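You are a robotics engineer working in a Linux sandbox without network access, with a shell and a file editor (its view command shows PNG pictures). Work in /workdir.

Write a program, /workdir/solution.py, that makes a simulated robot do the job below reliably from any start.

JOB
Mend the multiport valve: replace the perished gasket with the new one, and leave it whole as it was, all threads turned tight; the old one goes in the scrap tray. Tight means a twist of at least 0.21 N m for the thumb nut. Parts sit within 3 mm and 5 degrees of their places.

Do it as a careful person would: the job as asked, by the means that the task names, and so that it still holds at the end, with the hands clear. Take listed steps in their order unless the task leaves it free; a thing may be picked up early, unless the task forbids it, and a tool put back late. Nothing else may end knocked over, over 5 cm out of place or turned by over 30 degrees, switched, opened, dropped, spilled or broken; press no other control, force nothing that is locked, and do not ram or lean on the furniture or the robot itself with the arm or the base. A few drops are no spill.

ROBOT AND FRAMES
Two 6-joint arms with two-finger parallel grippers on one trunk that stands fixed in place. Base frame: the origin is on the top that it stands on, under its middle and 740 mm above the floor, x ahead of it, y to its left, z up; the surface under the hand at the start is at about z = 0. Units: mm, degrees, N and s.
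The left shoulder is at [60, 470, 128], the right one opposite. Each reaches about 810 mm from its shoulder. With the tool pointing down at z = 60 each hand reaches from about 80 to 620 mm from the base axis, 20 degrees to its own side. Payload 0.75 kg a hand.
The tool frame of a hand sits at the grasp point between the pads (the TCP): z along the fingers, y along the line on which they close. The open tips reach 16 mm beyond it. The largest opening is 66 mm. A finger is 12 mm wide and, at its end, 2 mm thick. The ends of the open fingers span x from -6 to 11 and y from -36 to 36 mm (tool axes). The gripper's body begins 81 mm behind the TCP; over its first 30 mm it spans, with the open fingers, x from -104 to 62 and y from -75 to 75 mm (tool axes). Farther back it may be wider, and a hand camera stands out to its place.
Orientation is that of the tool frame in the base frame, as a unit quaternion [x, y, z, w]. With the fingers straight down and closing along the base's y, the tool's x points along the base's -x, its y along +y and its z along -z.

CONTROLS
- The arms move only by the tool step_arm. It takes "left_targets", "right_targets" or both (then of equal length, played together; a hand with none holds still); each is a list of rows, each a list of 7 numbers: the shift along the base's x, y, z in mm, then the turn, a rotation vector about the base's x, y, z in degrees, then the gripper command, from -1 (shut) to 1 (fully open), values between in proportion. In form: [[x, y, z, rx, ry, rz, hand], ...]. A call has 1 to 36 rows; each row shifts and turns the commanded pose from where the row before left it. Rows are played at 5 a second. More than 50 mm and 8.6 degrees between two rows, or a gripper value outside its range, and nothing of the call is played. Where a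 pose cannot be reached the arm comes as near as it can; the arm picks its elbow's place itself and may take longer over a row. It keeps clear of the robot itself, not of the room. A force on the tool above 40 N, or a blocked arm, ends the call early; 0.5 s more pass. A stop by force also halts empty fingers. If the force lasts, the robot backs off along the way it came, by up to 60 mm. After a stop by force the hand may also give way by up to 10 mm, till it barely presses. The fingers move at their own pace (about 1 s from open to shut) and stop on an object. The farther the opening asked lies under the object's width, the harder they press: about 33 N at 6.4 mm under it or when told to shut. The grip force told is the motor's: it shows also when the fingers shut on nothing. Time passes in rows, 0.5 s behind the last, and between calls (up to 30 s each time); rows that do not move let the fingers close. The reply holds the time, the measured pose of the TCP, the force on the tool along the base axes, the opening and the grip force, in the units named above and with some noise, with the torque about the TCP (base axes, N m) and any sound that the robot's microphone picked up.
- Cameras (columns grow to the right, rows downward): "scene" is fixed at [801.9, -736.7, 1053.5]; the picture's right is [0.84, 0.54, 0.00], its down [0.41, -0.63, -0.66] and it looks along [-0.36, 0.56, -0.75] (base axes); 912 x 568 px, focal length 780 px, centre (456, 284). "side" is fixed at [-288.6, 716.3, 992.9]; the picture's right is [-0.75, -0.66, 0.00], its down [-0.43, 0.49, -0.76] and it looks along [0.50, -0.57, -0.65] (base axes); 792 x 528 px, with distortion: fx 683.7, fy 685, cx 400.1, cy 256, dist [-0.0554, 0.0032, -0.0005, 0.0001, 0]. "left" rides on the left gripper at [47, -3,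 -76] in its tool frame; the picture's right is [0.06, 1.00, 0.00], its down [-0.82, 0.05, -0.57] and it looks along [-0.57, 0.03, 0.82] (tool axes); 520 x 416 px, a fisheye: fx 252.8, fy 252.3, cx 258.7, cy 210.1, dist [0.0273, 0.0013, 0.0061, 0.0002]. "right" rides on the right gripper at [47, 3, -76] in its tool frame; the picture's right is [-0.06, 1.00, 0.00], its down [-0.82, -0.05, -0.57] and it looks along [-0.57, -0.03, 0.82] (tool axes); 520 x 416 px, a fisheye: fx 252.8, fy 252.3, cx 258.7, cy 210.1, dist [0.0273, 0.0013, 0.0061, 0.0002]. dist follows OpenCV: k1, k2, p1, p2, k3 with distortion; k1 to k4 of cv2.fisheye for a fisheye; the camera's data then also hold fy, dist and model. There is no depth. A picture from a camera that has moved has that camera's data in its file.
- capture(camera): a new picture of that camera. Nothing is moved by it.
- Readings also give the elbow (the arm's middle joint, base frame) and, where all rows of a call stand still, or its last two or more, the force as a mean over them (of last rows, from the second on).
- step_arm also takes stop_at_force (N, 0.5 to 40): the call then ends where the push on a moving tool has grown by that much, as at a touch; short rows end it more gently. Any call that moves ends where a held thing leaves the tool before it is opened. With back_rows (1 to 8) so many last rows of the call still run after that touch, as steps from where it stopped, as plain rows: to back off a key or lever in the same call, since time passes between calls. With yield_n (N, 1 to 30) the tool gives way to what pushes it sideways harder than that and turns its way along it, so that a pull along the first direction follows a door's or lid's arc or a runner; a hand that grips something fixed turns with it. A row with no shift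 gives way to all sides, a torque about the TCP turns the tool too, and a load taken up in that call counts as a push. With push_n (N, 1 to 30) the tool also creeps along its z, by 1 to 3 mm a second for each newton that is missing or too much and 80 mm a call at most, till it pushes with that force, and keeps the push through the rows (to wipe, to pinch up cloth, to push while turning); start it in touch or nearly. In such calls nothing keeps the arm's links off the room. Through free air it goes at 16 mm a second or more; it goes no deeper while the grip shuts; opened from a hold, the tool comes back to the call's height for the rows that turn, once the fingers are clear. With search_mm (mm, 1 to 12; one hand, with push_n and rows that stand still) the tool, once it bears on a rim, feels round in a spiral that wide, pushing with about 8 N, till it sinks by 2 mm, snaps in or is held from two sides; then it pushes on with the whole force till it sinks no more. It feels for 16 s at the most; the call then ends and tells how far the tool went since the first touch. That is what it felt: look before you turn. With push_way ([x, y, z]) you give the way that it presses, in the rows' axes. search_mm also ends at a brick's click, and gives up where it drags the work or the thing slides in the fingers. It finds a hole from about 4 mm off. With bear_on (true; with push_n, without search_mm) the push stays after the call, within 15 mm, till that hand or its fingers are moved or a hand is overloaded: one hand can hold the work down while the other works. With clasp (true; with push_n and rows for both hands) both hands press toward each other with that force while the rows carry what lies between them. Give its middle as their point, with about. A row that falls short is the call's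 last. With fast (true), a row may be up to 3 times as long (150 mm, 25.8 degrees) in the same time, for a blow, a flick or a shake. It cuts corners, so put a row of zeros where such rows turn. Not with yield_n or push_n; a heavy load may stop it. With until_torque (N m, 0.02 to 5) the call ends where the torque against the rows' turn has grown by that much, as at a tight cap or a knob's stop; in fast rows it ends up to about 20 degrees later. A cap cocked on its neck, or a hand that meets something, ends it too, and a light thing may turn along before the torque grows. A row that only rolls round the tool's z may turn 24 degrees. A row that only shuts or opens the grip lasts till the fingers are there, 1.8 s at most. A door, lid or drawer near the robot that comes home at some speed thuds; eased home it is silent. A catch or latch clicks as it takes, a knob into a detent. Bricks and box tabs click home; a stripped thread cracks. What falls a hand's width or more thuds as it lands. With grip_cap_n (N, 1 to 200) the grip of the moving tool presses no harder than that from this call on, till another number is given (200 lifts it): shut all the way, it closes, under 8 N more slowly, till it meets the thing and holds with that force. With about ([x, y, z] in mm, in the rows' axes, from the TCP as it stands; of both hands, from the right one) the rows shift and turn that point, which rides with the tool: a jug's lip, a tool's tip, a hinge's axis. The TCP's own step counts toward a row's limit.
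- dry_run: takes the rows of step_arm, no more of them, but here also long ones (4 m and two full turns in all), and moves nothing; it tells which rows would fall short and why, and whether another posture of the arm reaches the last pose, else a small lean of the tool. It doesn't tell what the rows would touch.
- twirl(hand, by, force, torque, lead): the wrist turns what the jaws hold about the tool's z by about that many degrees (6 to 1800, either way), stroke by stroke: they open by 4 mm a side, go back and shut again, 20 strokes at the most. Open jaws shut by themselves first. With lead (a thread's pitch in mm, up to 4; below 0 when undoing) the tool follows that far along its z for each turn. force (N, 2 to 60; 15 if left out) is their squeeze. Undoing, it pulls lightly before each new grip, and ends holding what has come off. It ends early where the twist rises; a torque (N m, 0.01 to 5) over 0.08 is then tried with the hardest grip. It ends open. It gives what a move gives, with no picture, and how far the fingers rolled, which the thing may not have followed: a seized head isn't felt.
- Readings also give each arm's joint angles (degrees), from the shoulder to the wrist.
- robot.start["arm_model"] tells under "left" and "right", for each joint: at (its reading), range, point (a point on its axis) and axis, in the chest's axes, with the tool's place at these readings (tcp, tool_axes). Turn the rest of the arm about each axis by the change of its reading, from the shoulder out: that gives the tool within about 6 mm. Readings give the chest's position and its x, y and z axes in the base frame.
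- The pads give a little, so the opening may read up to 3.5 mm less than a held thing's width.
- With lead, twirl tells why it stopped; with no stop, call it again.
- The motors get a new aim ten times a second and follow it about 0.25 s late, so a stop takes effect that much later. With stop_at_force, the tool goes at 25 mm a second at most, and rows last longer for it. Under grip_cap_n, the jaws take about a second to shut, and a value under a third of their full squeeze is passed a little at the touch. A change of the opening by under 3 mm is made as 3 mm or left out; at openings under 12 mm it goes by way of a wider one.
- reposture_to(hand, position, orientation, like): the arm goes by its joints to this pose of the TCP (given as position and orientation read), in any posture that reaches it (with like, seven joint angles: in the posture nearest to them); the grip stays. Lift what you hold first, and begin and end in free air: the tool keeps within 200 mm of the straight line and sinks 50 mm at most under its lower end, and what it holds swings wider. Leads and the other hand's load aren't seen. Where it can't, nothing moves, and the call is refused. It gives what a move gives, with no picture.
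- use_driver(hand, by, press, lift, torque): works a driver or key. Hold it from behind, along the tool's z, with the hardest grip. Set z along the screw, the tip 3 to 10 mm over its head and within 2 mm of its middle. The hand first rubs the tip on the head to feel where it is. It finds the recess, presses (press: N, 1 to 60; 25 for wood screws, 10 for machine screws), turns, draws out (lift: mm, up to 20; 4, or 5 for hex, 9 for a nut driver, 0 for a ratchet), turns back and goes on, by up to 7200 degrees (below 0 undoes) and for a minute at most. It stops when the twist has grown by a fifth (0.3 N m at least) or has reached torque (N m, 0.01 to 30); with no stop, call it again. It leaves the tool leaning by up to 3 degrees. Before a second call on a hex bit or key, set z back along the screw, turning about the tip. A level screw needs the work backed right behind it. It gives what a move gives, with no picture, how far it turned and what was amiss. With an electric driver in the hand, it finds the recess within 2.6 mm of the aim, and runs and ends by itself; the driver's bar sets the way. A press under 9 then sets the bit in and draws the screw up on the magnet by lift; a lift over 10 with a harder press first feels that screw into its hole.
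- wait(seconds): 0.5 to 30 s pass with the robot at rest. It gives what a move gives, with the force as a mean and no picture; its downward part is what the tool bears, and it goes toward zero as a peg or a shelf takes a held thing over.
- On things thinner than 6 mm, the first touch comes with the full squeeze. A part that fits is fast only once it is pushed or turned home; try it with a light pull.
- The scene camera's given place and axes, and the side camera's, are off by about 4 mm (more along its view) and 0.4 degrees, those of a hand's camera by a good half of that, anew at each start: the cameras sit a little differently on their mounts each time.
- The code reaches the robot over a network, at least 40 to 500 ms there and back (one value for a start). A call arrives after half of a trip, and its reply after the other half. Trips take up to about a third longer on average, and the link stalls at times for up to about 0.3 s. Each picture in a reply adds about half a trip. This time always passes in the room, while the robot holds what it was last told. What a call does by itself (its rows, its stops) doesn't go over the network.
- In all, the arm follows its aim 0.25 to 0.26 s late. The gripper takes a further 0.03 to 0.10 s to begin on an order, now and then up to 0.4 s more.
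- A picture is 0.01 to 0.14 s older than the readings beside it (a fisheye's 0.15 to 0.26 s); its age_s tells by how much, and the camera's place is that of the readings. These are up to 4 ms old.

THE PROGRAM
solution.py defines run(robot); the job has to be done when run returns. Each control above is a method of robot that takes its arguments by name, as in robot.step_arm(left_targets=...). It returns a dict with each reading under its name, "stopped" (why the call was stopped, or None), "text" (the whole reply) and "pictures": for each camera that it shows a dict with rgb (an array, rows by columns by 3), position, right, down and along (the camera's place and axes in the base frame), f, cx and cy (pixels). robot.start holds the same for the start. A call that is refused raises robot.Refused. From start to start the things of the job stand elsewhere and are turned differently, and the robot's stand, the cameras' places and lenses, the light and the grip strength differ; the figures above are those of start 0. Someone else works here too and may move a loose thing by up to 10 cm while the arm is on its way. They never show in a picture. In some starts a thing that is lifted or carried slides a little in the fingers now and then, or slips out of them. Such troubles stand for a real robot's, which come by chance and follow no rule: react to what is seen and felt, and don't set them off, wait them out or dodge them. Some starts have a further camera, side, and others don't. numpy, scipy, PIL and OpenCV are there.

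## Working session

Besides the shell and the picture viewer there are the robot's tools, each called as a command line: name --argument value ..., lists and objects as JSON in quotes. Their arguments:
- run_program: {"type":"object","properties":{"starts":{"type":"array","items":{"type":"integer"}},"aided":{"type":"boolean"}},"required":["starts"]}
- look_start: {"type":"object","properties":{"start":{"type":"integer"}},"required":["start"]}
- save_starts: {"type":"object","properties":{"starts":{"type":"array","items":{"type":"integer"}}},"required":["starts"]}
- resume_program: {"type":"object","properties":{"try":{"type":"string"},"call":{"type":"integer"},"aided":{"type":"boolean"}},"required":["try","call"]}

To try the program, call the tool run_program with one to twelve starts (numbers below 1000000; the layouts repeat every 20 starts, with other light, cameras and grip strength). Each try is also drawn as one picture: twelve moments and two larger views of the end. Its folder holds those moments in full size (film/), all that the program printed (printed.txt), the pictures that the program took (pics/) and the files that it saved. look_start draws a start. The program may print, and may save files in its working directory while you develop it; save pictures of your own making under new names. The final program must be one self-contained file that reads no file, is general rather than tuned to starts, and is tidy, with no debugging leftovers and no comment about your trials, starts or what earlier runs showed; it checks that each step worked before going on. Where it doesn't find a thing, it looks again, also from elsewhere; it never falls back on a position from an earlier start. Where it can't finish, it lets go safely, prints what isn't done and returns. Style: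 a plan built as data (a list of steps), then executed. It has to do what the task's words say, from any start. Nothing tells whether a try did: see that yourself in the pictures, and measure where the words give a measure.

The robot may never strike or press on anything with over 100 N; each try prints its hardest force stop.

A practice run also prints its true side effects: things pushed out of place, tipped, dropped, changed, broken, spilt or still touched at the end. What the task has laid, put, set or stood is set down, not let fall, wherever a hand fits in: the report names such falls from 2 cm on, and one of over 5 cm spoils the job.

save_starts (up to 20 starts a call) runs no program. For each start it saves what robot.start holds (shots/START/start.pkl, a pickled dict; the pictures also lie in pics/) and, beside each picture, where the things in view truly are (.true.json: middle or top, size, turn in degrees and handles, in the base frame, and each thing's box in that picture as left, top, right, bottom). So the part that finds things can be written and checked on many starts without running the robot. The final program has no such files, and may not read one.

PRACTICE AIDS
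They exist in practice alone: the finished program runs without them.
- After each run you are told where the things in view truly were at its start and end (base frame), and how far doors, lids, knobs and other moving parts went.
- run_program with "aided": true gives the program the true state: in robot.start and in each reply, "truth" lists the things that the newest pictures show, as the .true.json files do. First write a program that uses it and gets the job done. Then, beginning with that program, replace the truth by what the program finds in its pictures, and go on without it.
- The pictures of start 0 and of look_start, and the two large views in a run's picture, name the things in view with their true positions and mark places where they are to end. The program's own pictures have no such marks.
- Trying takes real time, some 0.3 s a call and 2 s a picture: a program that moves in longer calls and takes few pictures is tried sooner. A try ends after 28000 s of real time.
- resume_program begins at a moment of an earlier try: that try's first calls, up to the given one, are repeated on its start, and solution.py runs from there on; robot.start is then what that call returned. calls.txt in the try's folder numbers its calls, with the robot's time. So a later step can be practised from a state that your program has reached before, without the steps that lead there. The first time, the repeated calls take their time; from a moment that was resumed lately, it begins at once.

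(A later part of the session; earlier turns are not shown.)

run_program --starts '[1,9,10,12,14,16,17,18,19,22,25,26]' --aided true

```text
start 1: the program ran to its end; ended at 1790 s after 712 calls; force stops 0; side effects: none; picture: runs/030_start1/film.png
truly, at the start (base frame, mm): new gasket middle [211.0, 283.0, 16.0], turned -119.0 degrees; valve cover middle [158.0, 50.0, 100.0], turned -90.0 degrees; thumb nut middle [224.0, 50.0, 104.0], turned -90.0 degrees; thumb nut middle [105.0, 126.0, 104.0], turned -90.0 degrees; thumb nut middle [105.0, -26.0, 104.0], turned -90.0 degrees; selector lever middle [114.0, 50.0, 139.0], turned -90.0 degrees; valve scrap top [129.0, -236.0, 4.0], turned -128.0 degrees; packing card middle [211.0, 283.0, 6.0], turned -129.0 degrees; leaflet middle [465.0, 65.0, 133.0], turned -96.0 degrees; scrap tray middle [129.0, -236.0, 16.0], turned -128.0 degrees
truly, at the end (base frame, mm): new gasket middle [141.0, 50.0, 73.0], turned -90.0 degrees; valve cover middle [159.0, 49.0, 100.0], turned -90.0 degrees; thumb nut middle [224.0, 50.0, 104.0], turned 38.0 degrees; thumb nut middle [104.0, 126.0, 104.0], turned -132.0 degrees; thumb nut middle [104.0, -26.0, 104.0], turned 57.0 degrees; selector lever middle [115.0, 50.0, 139.0], turned -91.0 degrees; perished gasket middle [129.0, -236.0, 8.0], turned -15.0 degrees; valve scrap top [129.0, -236.0, 4.0], turned -128.0 degrees; packing card middle [211.0, 283.0, 6.0], turned -129.0 degrees; scrap tray middle [129.0, -236.0, 16.0], turned -128.0 degrees
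reached the end #712 t=1790 real 1047

start 9: the program ran to its end; ended at 138 s after 80 calls; force stops 1, the hardest at 41 N; side effects: none; picture: runs/030_start9/film.png
truly, at the start (base frame, mm): new gasket middle [209.0, 221.0, 16.0], turned -93.0 degrees; valve cover middle [158.0, 50.0, 100.0], turned -90.0 degrees; thumb nut middle [224.0, 50.0, 104.0], turned -90.0 degrees; thumb nut middle [105.0, 126.0, 104.0], turned -90.0 degrees; thumb nut middle [105.0, -26.0, 104.0], turned -90.0 degrees; selector lever middle [114.0, 50.0, 139.0], turned -90.0 degrees; valve scrap top [167.0, -203.0, 4.0], turned -62.0 degrees; packing card middle [209.0, 221.0, 6.0], turned -103.0 degrees; leaflet middle [474.0, 114.0, 133.0], turned -75.0 degrees; scrap tray middle [167.0, -203.0, 16.0], turned -62.0 degrees
truly, at the end (base frame, mm): new gasket middle [209.0, 221.0, 16.0], turned -93.0 degrees; valve rotor middle [140.0, 50.0, 110.0], turned -90.0 degrees; valve cover middle [158.0, 50.0, 100.0], turned -90.0 degrees; thumb nut middle [224.0, 50.0, 104.0], turned -90.0 degrees; thumb nut middle [105.0, 126.0, 104.0], turned -90.0 degrees; thumb nut middle [105.0, -26.0, 104.0], turned -90.0 degrees; selector lever middle [272.0, 434.0, 9.0], turned -93.0 degrees; valve scrap top [167.0, -203.0, 4.0], turned -62.0 degrees; packing card middle [209.0, 221.0, 6.0], turned -103.0 degrees; scrap tray middle [167.0, -203.0, 16.0], turned -62.0 degrees
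park lever: stopped in row 22 (left hand): the force on the tool passed its limit at 41 N (the readings are from after the stop); the commanded pose is now the measured one
park lever: the lever is not seen in the fingers
park lever: the lever is not seen in the fingers
park lever: the lever is not seen in the fingers
park lever: the lever is not seen in the fingers
park lever: the lever is not seen in the fingers
Not done from step 1

start 10: the program ran to its end; ended at 1854 s after 681 calls; force stops 0; side effects: none; picture: runs/030_start10/film.png
truly, at the start (base frame, mm): new gasket middle [248.0, 274.0, 16.0], turned -75.0 degrees; valve cover middle [308.0, 0.0, 100.0], turned -90.0 degrees; thumb nut middle [374.0, 0.0, 104.0], turned -90.0 degrees; thumb nut middle [255.0, 76.0, 104.0], turned -90.0 degrees; thumb nut middle [254.0, -76.0, 104.0], turned -90.0 degrees; selector lever middle [264.0, 0.0, 139.0], turned -90.0 degrees; valve scrap top [287.0, -323.0, 4.0], turned -84.0 degrees; packing card middle [248.0, 274.0, 6.0], turned -85.0 degrees; scrap tray middle [287.0, -323.0, 16.0], turned -84.0 degrees; leaflet middle [596.0, -3.0, 133.0], turned -94.0 degrees
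truly, at the end (base frame, mm): new gasket middle [290.0, -1.0, 73.0], turned -90.0 degrees; valve rotor middle [290.0, 0.0, 110.0], turned -89.0 degrees; valve cover middle [307.0, 0.0, 100.0], turned -90.0 degrees; thumb nut middle [374.0, 0.0, 104.0], turned 68.0 degrees; thumb nut middle [255.0, 76.0, 104.0], turned 3.0 degrees; thumb nut middle [254.0, -76.0, 104.0], turned 6.0 degrees; selector lever middle [264.0, 0.0, 139.0], turned -89.0 degrees; perished gasket middle [286.0, -324.0, 8.0], turned -91.0 degrees; valve scrap top [288.0, -322.0, 4.0], turned -84.0 degrees; scrap tray middle [288.0, -322.0, 16.0], turned -84.0 degrees; packing card middle [248.0, 274.0, 6.0], turned -85.0 degrees
fit_in nut 1: the nut 1 has not gone down into its place
reached the end #681 t=1854 real 1044

start 12: the program ran to its end; ended at 1791 s after 670 calls; force stops 0; side effects: none; picture: runs/030_start12/film.png
truly, at the start (base frame, mm): new gasket middle [218.0, 253.0, 16.0], turned -75.0 degrees; valve cover middle [208.0, 0.0, 100.0], turned -90.0 degrees; thumb nut middle [274.0, 0.0, 104.0], turned -90.0 degrees; thumb nut middle [155.0, 76.0, 104.0], turned -90.0 degrees; thumb nut middle [154.0, -76.0, 104.0], turned -90.0 degrees; selector lever middle [164.0, 0.0, 139.0], turned -90.0 degrees; valve scrap top [198.0, -307.0, 4.0], turned -113.0 degrees; packing card middle [218.0, 253.0, 6.0], turned -85.0 degrees; scrap tray middle [198.0, -307.0, 16.0], turned -113.0 degrees; leaflet middle [538.0, 10.0, 133.0], turned -77.0 degrees
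truly, at the end (base frame, mm): new gasket middle [190.0, 0.0, 73.0], turned -90.0 degrees; valve rotor middle [190.0, 1.0, 110.0], turned -90.0 degrees; valve cover middle [208.0, 0.0, 100.0], turned -90.0 degrees; thumb nut middle [274.0, 0.0, 104.0], turned -1.0 degrees; thumb nut middle [155.0, 76.0, 104.0], turned -24.0 degrees; thumb nut middle [154.0, -76.0, 104.0], turned 118.0 degrees; selector lever middle [165.0, 0.0, 139.0], turned -90.0 degrees; perished gasket middle [198.0, -307.0, 8.0], turned -120.0 degrees; valve scrap top [199.0, -306.0, 4.0], turned -113.0 degrees; scrap tray middle [199.0, -306.0, 16.0], turned -113.0 degrees; packing card middle [219.0, 253.0, 6.0], turned -85.0 degrees
reached the end #670 t=1791 real 1085

start 14: the program ran to its end; ended at 1750 s after 680 calls; force stops 0; side effects: none; picture: runs/030_start14/film.png
truly, at the start (base frame, mm): new gasket middle [203.0, 236.0, 16.0], turned -105.0 degrees; valve cover middle [258.0, -50.0, 100.0], turned -90.0 degrees; thumb nut middle [324.0, -50.0, 104.0], turned -90.0 degrees; thumb nut middle [205.0, 26.0, 104.0], turned -90.0 degrees; thumb nut middle [204.0, -126.0, 104.0], turned -90.0 degrees; selector lever middle [214.0, -50.0, 139.0], turned -90.0 degrees; valve scrap top [251.0, -262.0, 4.0], turned -77.0 degrees; scrap tray middle [251.0, -262.0, 16.0], turned -77.0 degrees; packing card middle [203.0, 236.0, 6.0], turned -115.0 degrees; leaflet middle [536.0, 39.0, 133.0], turned -98.0 degrees
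truly, at the end (base frame, mm): new gasket middle [241.0, -50.0, 73.0], turned -90.0 degrees; valve rotor middle [240.0, -50.0, 110.0], turned -89.0 degrees; valve cover middle [258.0, -50.0, 100.0], turned -90.0 degrees; thumb nut middle [324.0, -50.0, 104.0], turned 23.0 degrees; thumb nut middle [205.0, 26.0, 104.0], turned 12.0 degrees; thumb nut middle [204.0, -126.0, 104.0], turned 23.0 degrees; selector lever middle [214.0, -51.0, 139.0], turned -89.0 degrees; perished gasket middle [250.0, -263.0, 8.0], turned -119.0 degrees; valve scrap top [252.0, -261.0, 4.0], turned -77.0 degrees; scrap tray middle [252.0, -261.0, 16.0], turned -77.0 degrees; packing card middle [203.0, 236.0, 6.0], turned -115.0 degrees
fit_in new gasket: the new gasket is not seen in the fingers
reached the end #680 t=1750 real 1011

start 16: the program ran to its end; ended at 1813 s after 701 calls; force stops 0; side effects: none; picture: runs/030_start16/film.png
truly, at the start (base frame, mm): new gasket middle [389.0, 191.0, 16.0], turned -75.0 degrees; valve cover middle [258.0, -50.0, 100.0], turned -90.0 degrees; thumb nut middle [324.0, -50.0, 104.0], turned -90.0 degrees; thumb nut middle [205.0, 26.0, 104.0], turned -90.0 degrees; thumb nut middle [205.0, -126.0, 104.0], turned -90.0 degrees; selector lever middle [214.0, -50.0, 139.0], turned -90.0 degrees; valve scrap top [243.0, -305.0, 4.0], turned -102.0 degrees; scrap tray middle [243.0, -305.0, 16.0], turned -102.0 degrees; packing card middle [389.0, 191.0, 6.0], turned -85.0 degrees; leaflet middle [596.0, -26.0, 133.0], turned -94.0 degrees
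truly, at the end (base frame, mm): new gasket middle [241.0, -50.0, 73.0], turned -89.0 degrees; valve rotor middle [240.0, -51.0, 110.0], turned -88.0 degrees; valve cover middle [258.0, -51.0, 100.0], turned -90.0 degrees; thumb nut middle [324.0, -50.0, 104.0], turned 133.0 degrees; thumb nut middle [205.0, 26.0, 104.0], turned 2.0 degrees; thumb nut middle [205.0, -126.0, 104.0], turned 0.0 degrees; selector lever middle [215.0, -51.0, 139.0], turned -88.0 degrees; perished gasket middle [243.0, -305.0, 8.0], turned -120.0 degrees; valve scrap top [243.0, -305.0, 4.0], turned -102.0 degrees; scrap tray middle [243.0, -305.0, 16.0], turned -102.0 degrees; packing card middle [389.0, 191.0, 6.0], turned -85.0 degrees
reached the end #701 t=1813 real 1038

start 17: the program ran to its end; ended at 1776 s after 650 calls; force stops 0; side effects: none; picture: runs/030_start17/film.png
truly, at the start (base frame, mm): new gasket middle [300.0, 174.0, 16.0], turned -72.0 degrees; valve cover middle [208.0, 0.0, 100.0], turned -90.0 degrees; thumb nut middle [274.0, 0.0, 104.0], turned -90.0 degrees; thumb nut middle [155.0, 76.0, 104.0], turned -90.0 degrees; thumb nut middle [154.0, -76.0, 104.0], turned -90.0 degrees; selector lever middle [164.0, 0.0, 139.0], turned -90.0 degrees; valve scrap top [237.0, -224.0, 4.0], turned -100.0 degrees; packing card middle [300.0, 174.0, 6.0], turned -82.0 degrees; scrap tray middle [237.0, -224.0, 16.0], turned -100.0 degrees; leaflet middle [542.0, 66.0, 133.0], turned -92.0 degrees
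truly, at the end (base frame, mm): new gasket middle [190.0, 0.0, 73.0], turned -90.0 degrees; valve cover middle [208.0, 0.0, 100.0], turned -90.0 degrees; thumb nut middle [274.0, 0.0, 104.0], turned 1.0 degrees; thumb nut middle [155.0, 76.0, 104.0], turned 126.0 degrees; thumb nut middle [154.0, -76.0, 104.0], turned -26.0 degrees; selector lever middle [164.0, 0.0, 139.0], turned -90.0 degrees; perished gasket middle [237.0, -226.0, 8.0], turned -135.0 degrees; valve scrap top [238.0, -223.0, 4.0], turned -100.0 degrees; scrap tray middle [238.0, -223.0, 16.0], turned -100.0 degrees; packing card middle [300.0, 174.0, 6.0], turned -82.0 degrees
reached the end #650 t=1776 real 1034

start 18: the program ran to its end; ended at 1760 s after 701 calls; force stops 0; side effects: none; picture: runs/030_start18/film.png
truly, at the start (base frame, mm): new gasket middle [249.0, 257.0, 16.0], turned -44.0 degrees; valve cover middle [308.0, 0.0, 100.0], turned -90.0 degrees; thumb nut middle [374.0, 0.0, 104.0], turned -90.0 degrees; thumb nut middle [255.0, 76.0, 104.0], turned -90.0 degrees; thumb nut middle [254.0, -76.0, 104.0], turned -90.0 degrees; selector lever middle [264.0, 0.0, 139.0], turned -90.0 degrees; valve scrap top [303.0, -222.0, 4.0], turned -70.0 degrees; packing card middle [249.0, 257.0, 6.0], turned -54.0 degrees; scrap tray middle [303.0, -222.0, 16.0], turned -70.0 degrees; leaflet middle [629.0, 18.0, 133.0], turned -92.0 degrees
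truly, at the end (base frame, mm): new gasket middle [290.0, 1.0, 73.0], turned -19.0 degrees; valve cover middle [308.0, 0.0, 100.0], turned -90.0 degrees; thumb nut middle [374.0, 0.0, 104.0], turned -177.0 degrees; thumb nut middle [255.0, 76.0, 104.0], turned 47.0 degrees; thumb nut middle [254.0, -76.0, 104.0], turned 113.0 degrees; selector lever middle [265.0, 1.0, 139.0], turned -90.0 degrees; perished gasket middle [303.0, -222.0, 8.0], turned -75.0 degrees; valve scrap top [303.0, -221.0, 4.0], turned -70.0 degrees; packing card middle [248.0, 256.0, 6.0], turned -54.0 degrees; scrap tray middle [303.0, -221.0, 16.0], turned -70.0 degrees
reached the end #701 t=1760 real 1036

start 19: the program ran to its end; ended at 149 s after 82 calls; force stops 0; side effects: valve lever is still touched; picture: runs/030_start19/film.png
truly, at the start (base frame, mm): new gasket middle [395.0, 296.0, 16.0], turned -80.0 degrees; valve cover middle [258.0, 50.0, 100.0], turned -90.0 degrees; thumb nut middle [324.0, 50.0, 104.0], turned -90.0 degrees; thumb nut middle [205.0, 126.0, 104.0], turned -90.0 degrees; thumb nut middle [204.0, -26.0, 104.0], turned -90.0 degrees; selector lever middle [215.0, 50.0, 139.0], turned -90.0 degrees; valve scrap top [297.0, -265.0, 4.0], turned -86.0 degrees; packing card middle [395.0, 296.0, 6.0], turned -90.0 degrees; leaflet middle [585.0, -35.0, 133.0], turned -94.0 degrees; scrap tray middle [297.0, -265.0, 16.0], turned -86.0 degrees
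truly, at the end (base frame, mm): new gasket middle [395.0, 296.0, 16.0], turned -80.0 degrees; valve rotor middle [240.0, 50.0, 110.0], turned -90.0 degrees; valve cover middle [258.0, 50.0, 100.0], turned -90.0 degrees; thumb nut middle [324.0, 50.0, 104.0], turned -90.0 degrees; thumb nut middle [205.0, 126.0, 104.0], turned -90.0 degrees; thumb nut middle [204.0, -26.0, 104.0], turned -90.0 degrees; selector lever middle [308.0, 488.0, 234.0], turned -102.0 degrees; valve scrap top [297.0, -265.0, 4.0], turned -86.0 degrees; scrap tray middle [297.0, -265.0, 16.0], turned -86.0 degrees; packing card middle [395.0, 296.0, 6.0], turned -90.0 degrees
park lever: the lever is not seen in the fingers
park lever: the lever is not seen in the fingers
park lever: the lever is not seen in the fingers
park lever: the lever is not seen in the fingers
park lever: the lever is not seen in the fingers
park lever: the lever is not seen in the fingers
park lever: the lever is not seen in the fingers
park lever: the lever is not seen in the fingers
park lever: the lever is not seen in the fingers
park lever: the lever is not seen in the fingers
Not done from step 1

start 22: the program ran to its end; ended at 1846 s after 712 calls; force stops 0; side effects: none; picture: runs/030_start22/film.png
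truly, at the start (base frame, mm): new gasket middle [142.0, 255.0, 16.0], turned -100.0 degrees; valve cover middle [158.0, 0.0, 100.0], turned -90.0 degrees; thumb nut middle [224.0, 0.0, 104.0], turned -90.0 degrees; thumb nut middle [105.0, 76.0, 104.0], turned -90.0 degrees; thumb nut middle [104.0, -76.0, 104.0], turned -90.0 degrees; selector lever middle [114.0, 0.0, 139.0], turned -90.0 degrees; valve scrap top [131.0, -189.0, 4.0], turned -88.0 degrees; leaflet middle [496.0, -25.0, 133.0], turned -87.0 degrees; packing card middle [142.0, 255.0, 6.0], turned -110.0 degrees; scrap tray middle [131.0, -189.0, 16.0], turned -88.0 degrees
truly, at the end (base frame, mm): new gasket middle [140.0, -1.0, 73.0], turned -18.0 degrees; valve cover middle [158.0, -1.0, 100.0], turned -90.0 degrees; thumb nut middle [224.0, 0.0, 104.0], turned -6.0 degrees; thumb nut middle [105.0, 76.0, 104.0], turned -22.0 degrees; thumb nut middle [104.0, -76.0, 104.0], turned 114.0 degrees; selector lever middle [115.0, -1.0, 139.0], turned -89.0 degrees; perished gasket middle [128.0, -206.0, 8.0], turned -62.0 degrees; valve scrap top [126.0, -207.0, 4.0], turned -89.0 degrees; packing card middle [142.0, 255.0, 6.0], turned -110.0 degrees; scrap tray middle [126.0, -207.0, 16.0], turned -89.0 degrees
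scrap old gasket: the old gasket does not come to stand
reached the end #712 t=1846 real 1100

start 25: the program ran to its end; ended at 1872 s after 722 calls; force stops 0; side effects: none; picture: runs/030_start25/film.png
truly, at the start (base frame, mm): new gasket middle [173.0, 269.0, 16.0], turned -66.0 degrees; valve cover middle [158.0, 50.0, 100.0], turned -90.0 degrees; thumb nut middle [224.0, 50.0, 104.0], turned -90.0 degrees; thumb nut middle [105.0, 126.0, 104.0], turned -90.0 degrees; thumb nut middle [105.0, -26.0, 104.0], turned -90.0 degrees; selector lever middle [114.0, 50.0, 139.0], turned -90.0 degrees; valve scrap top [176.0, -177.0, 4.0], turned -101.0 degrees; packing card middle [173.0, 269.0, 6.0], turned -76.0 degrees; leaflet middle [466.0, 21.0, 133.0], turned -88.0 degrees; scrap tray middle [176.0, -177.0, 16.0], turned -101.0 degrees
truly, at the end (base frame, mm): new gasket middle [139.0, 51.0, 73.0], turned -18.0 degrees; valve cover middle [158.0, 50.0, 100.0], turned -90.0 degrees; thumb nut middle [224.0, 50.0, 104.0], turned 16.0 degrees; thumb nut middle [105.0, 126.0, 104.0], turned -9.0 degrees; thumb nut middle [105.0, -26.0, 104.0], turned -164.0 degrees; selector lever middle [114.0, 51.0, 139.0], turned -90.0 degrees; perished gasket middle [177.0, -178.0, 8.0], turned -15.0 degrees; valve scrap top [176.0, -177.0, 4.0], turned -101.0 degrees; packing card middle [173.0, 269.0, 6.0], turned -76.0 degrees; scrap tray middle [176.0, -177.0, 16.0], turned -101.0 degrees
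reached the end #722 t=1872 real 1082

start 26: the program ran to its end; ended at 1589 s after 643 calls; force stops 0; side effects: none; picture: runs/030_start26/film.png
truly, at the start (base frame, mm): new gasket middle [330.0, 341.0, 16.0], turned -100.0 degrees; valve cover middle [258.0, 50.0, 100.0], turned -90.0 degrees; thumb nut middle [324.0, 50.0, 104.0], turned -90.0 degrees; thumb nut middle [205.0, 126.0, 104.0], turned -90.0 degrees; thumb nut middle [205.0, -26.0, 104.0], turned -90.0 degrees; selector lever middle [214.0, 50.0, 139.0], turned -90.0 degrees; valve scrap top [200.0, -208.0, 4.0], turned -123.0 degrees; packing card middle [330.0, 341.0, 6.0], turned -110.0 degrees; scrap tray middle [200.0, -208.0, 16.0], turned -123.0 degrees; leaflet middle [572.0, -4.0, 133.0], turned -91.0 degrees
truly, at the end (base frame, mm): new gasket middle [240.0, 49.0, 73.0], turned -162.0 degrees; valve cover middle [258.0, 49.0, 100.0], turned -90.0 degrees; thumb nut middle [324.0, 50.0, 104.0], turned 20.0 degrees; thumb nut middle [205.0, 126.0, 104.0], turned 0.0 degrees; thumb nut middle [205.0, -26.0, 104.0], turned 23.0 degrees; selector lever middle [214.0, 49.0, 139.0], turned -90.0 degrees; perished gasket middle [199.0, -210.0, 8.0], turned -60.0 degrees; valve scrap top [201.0, -207.0, 4.0], turned -123.0 degrees; packing card middle [331.0, 342.0, 6.0], turned -110.0 degrees; scrap tray middle [201.0, -207.0, 16.0], turned -123.0 degrees
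reached the end #643 t=1589 real 941
```

```bash
cd /workdir; ls; ls dev; ls runs | tail -30; wc -l dev/{geom,solid,fit,hand,parts,find,arm,room,job}.py
```

```text
dev
pics
runs
shots
solution.py
start0
D1.pkl
D2.pkl
arm.py
arm_old.py
base0.py
build.py
calib.py
calls.py
cfg.py
data.py
devrun.py
draw.py
ed.py
find.py
fingerfit.pkl
fingers.pkl
fit.py
fit_old.py
geom.py
hand.py
hand_v1.py
harness.py
job.py
job_v1.py
job_v2.py
kin.pkl
lagan.py
lagan2.py
mk.sh
model0.py
model1.py
model2.py
mont.py
offl.py
ov.py
parts.py
room.py
room_v1.py
room_v2.py
sets.pkl
show.py
solid.py
t1.py
t10.py
t11.py
t12.py
t13.py
t14.py
t15.py
t16.py
t17.py
t2.py
t20.py
t21.py
t22.py
t23.py
t24.py
t25.py
t26.py
t27.py
t28.py
t29.py
t3.py
t30.py
t31.py
t32.py
t33.py
t34.py
t35.py
t36.py
t4.py
t5.py
t6.py
t7.py
t8.py
t9.py
tr.py
x1.py
x10.py
x11.py
x12.py
x2.py
x3.py
x4.py
x5.py
x6.py
x7.py
x8.py
x9.py
xcommon.py
022_start3
023_start12
024_start12
025_start12
026_start0
026_start1
026_start11
026_start13
026_start15
026_start2
026_start3
026_start4
026_start5
026_start6
026_start7
026_start8
028_start6
029_start6
030_start1
030_start10
030_start12
030_start14
030_start16
030_start17
030_start18
030_start19
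030_start22
030_start25
030_start26
030_start9
  132 dev/geom.py
  142 dev/solid.py
  133 dev/fit.py
   76 dev/hand.py
  109 dev/parts.py
  148 dev/find.py
  234 dev/arm.py
  194 dev/room.py
  589 dev/job.py
 1757 total
```

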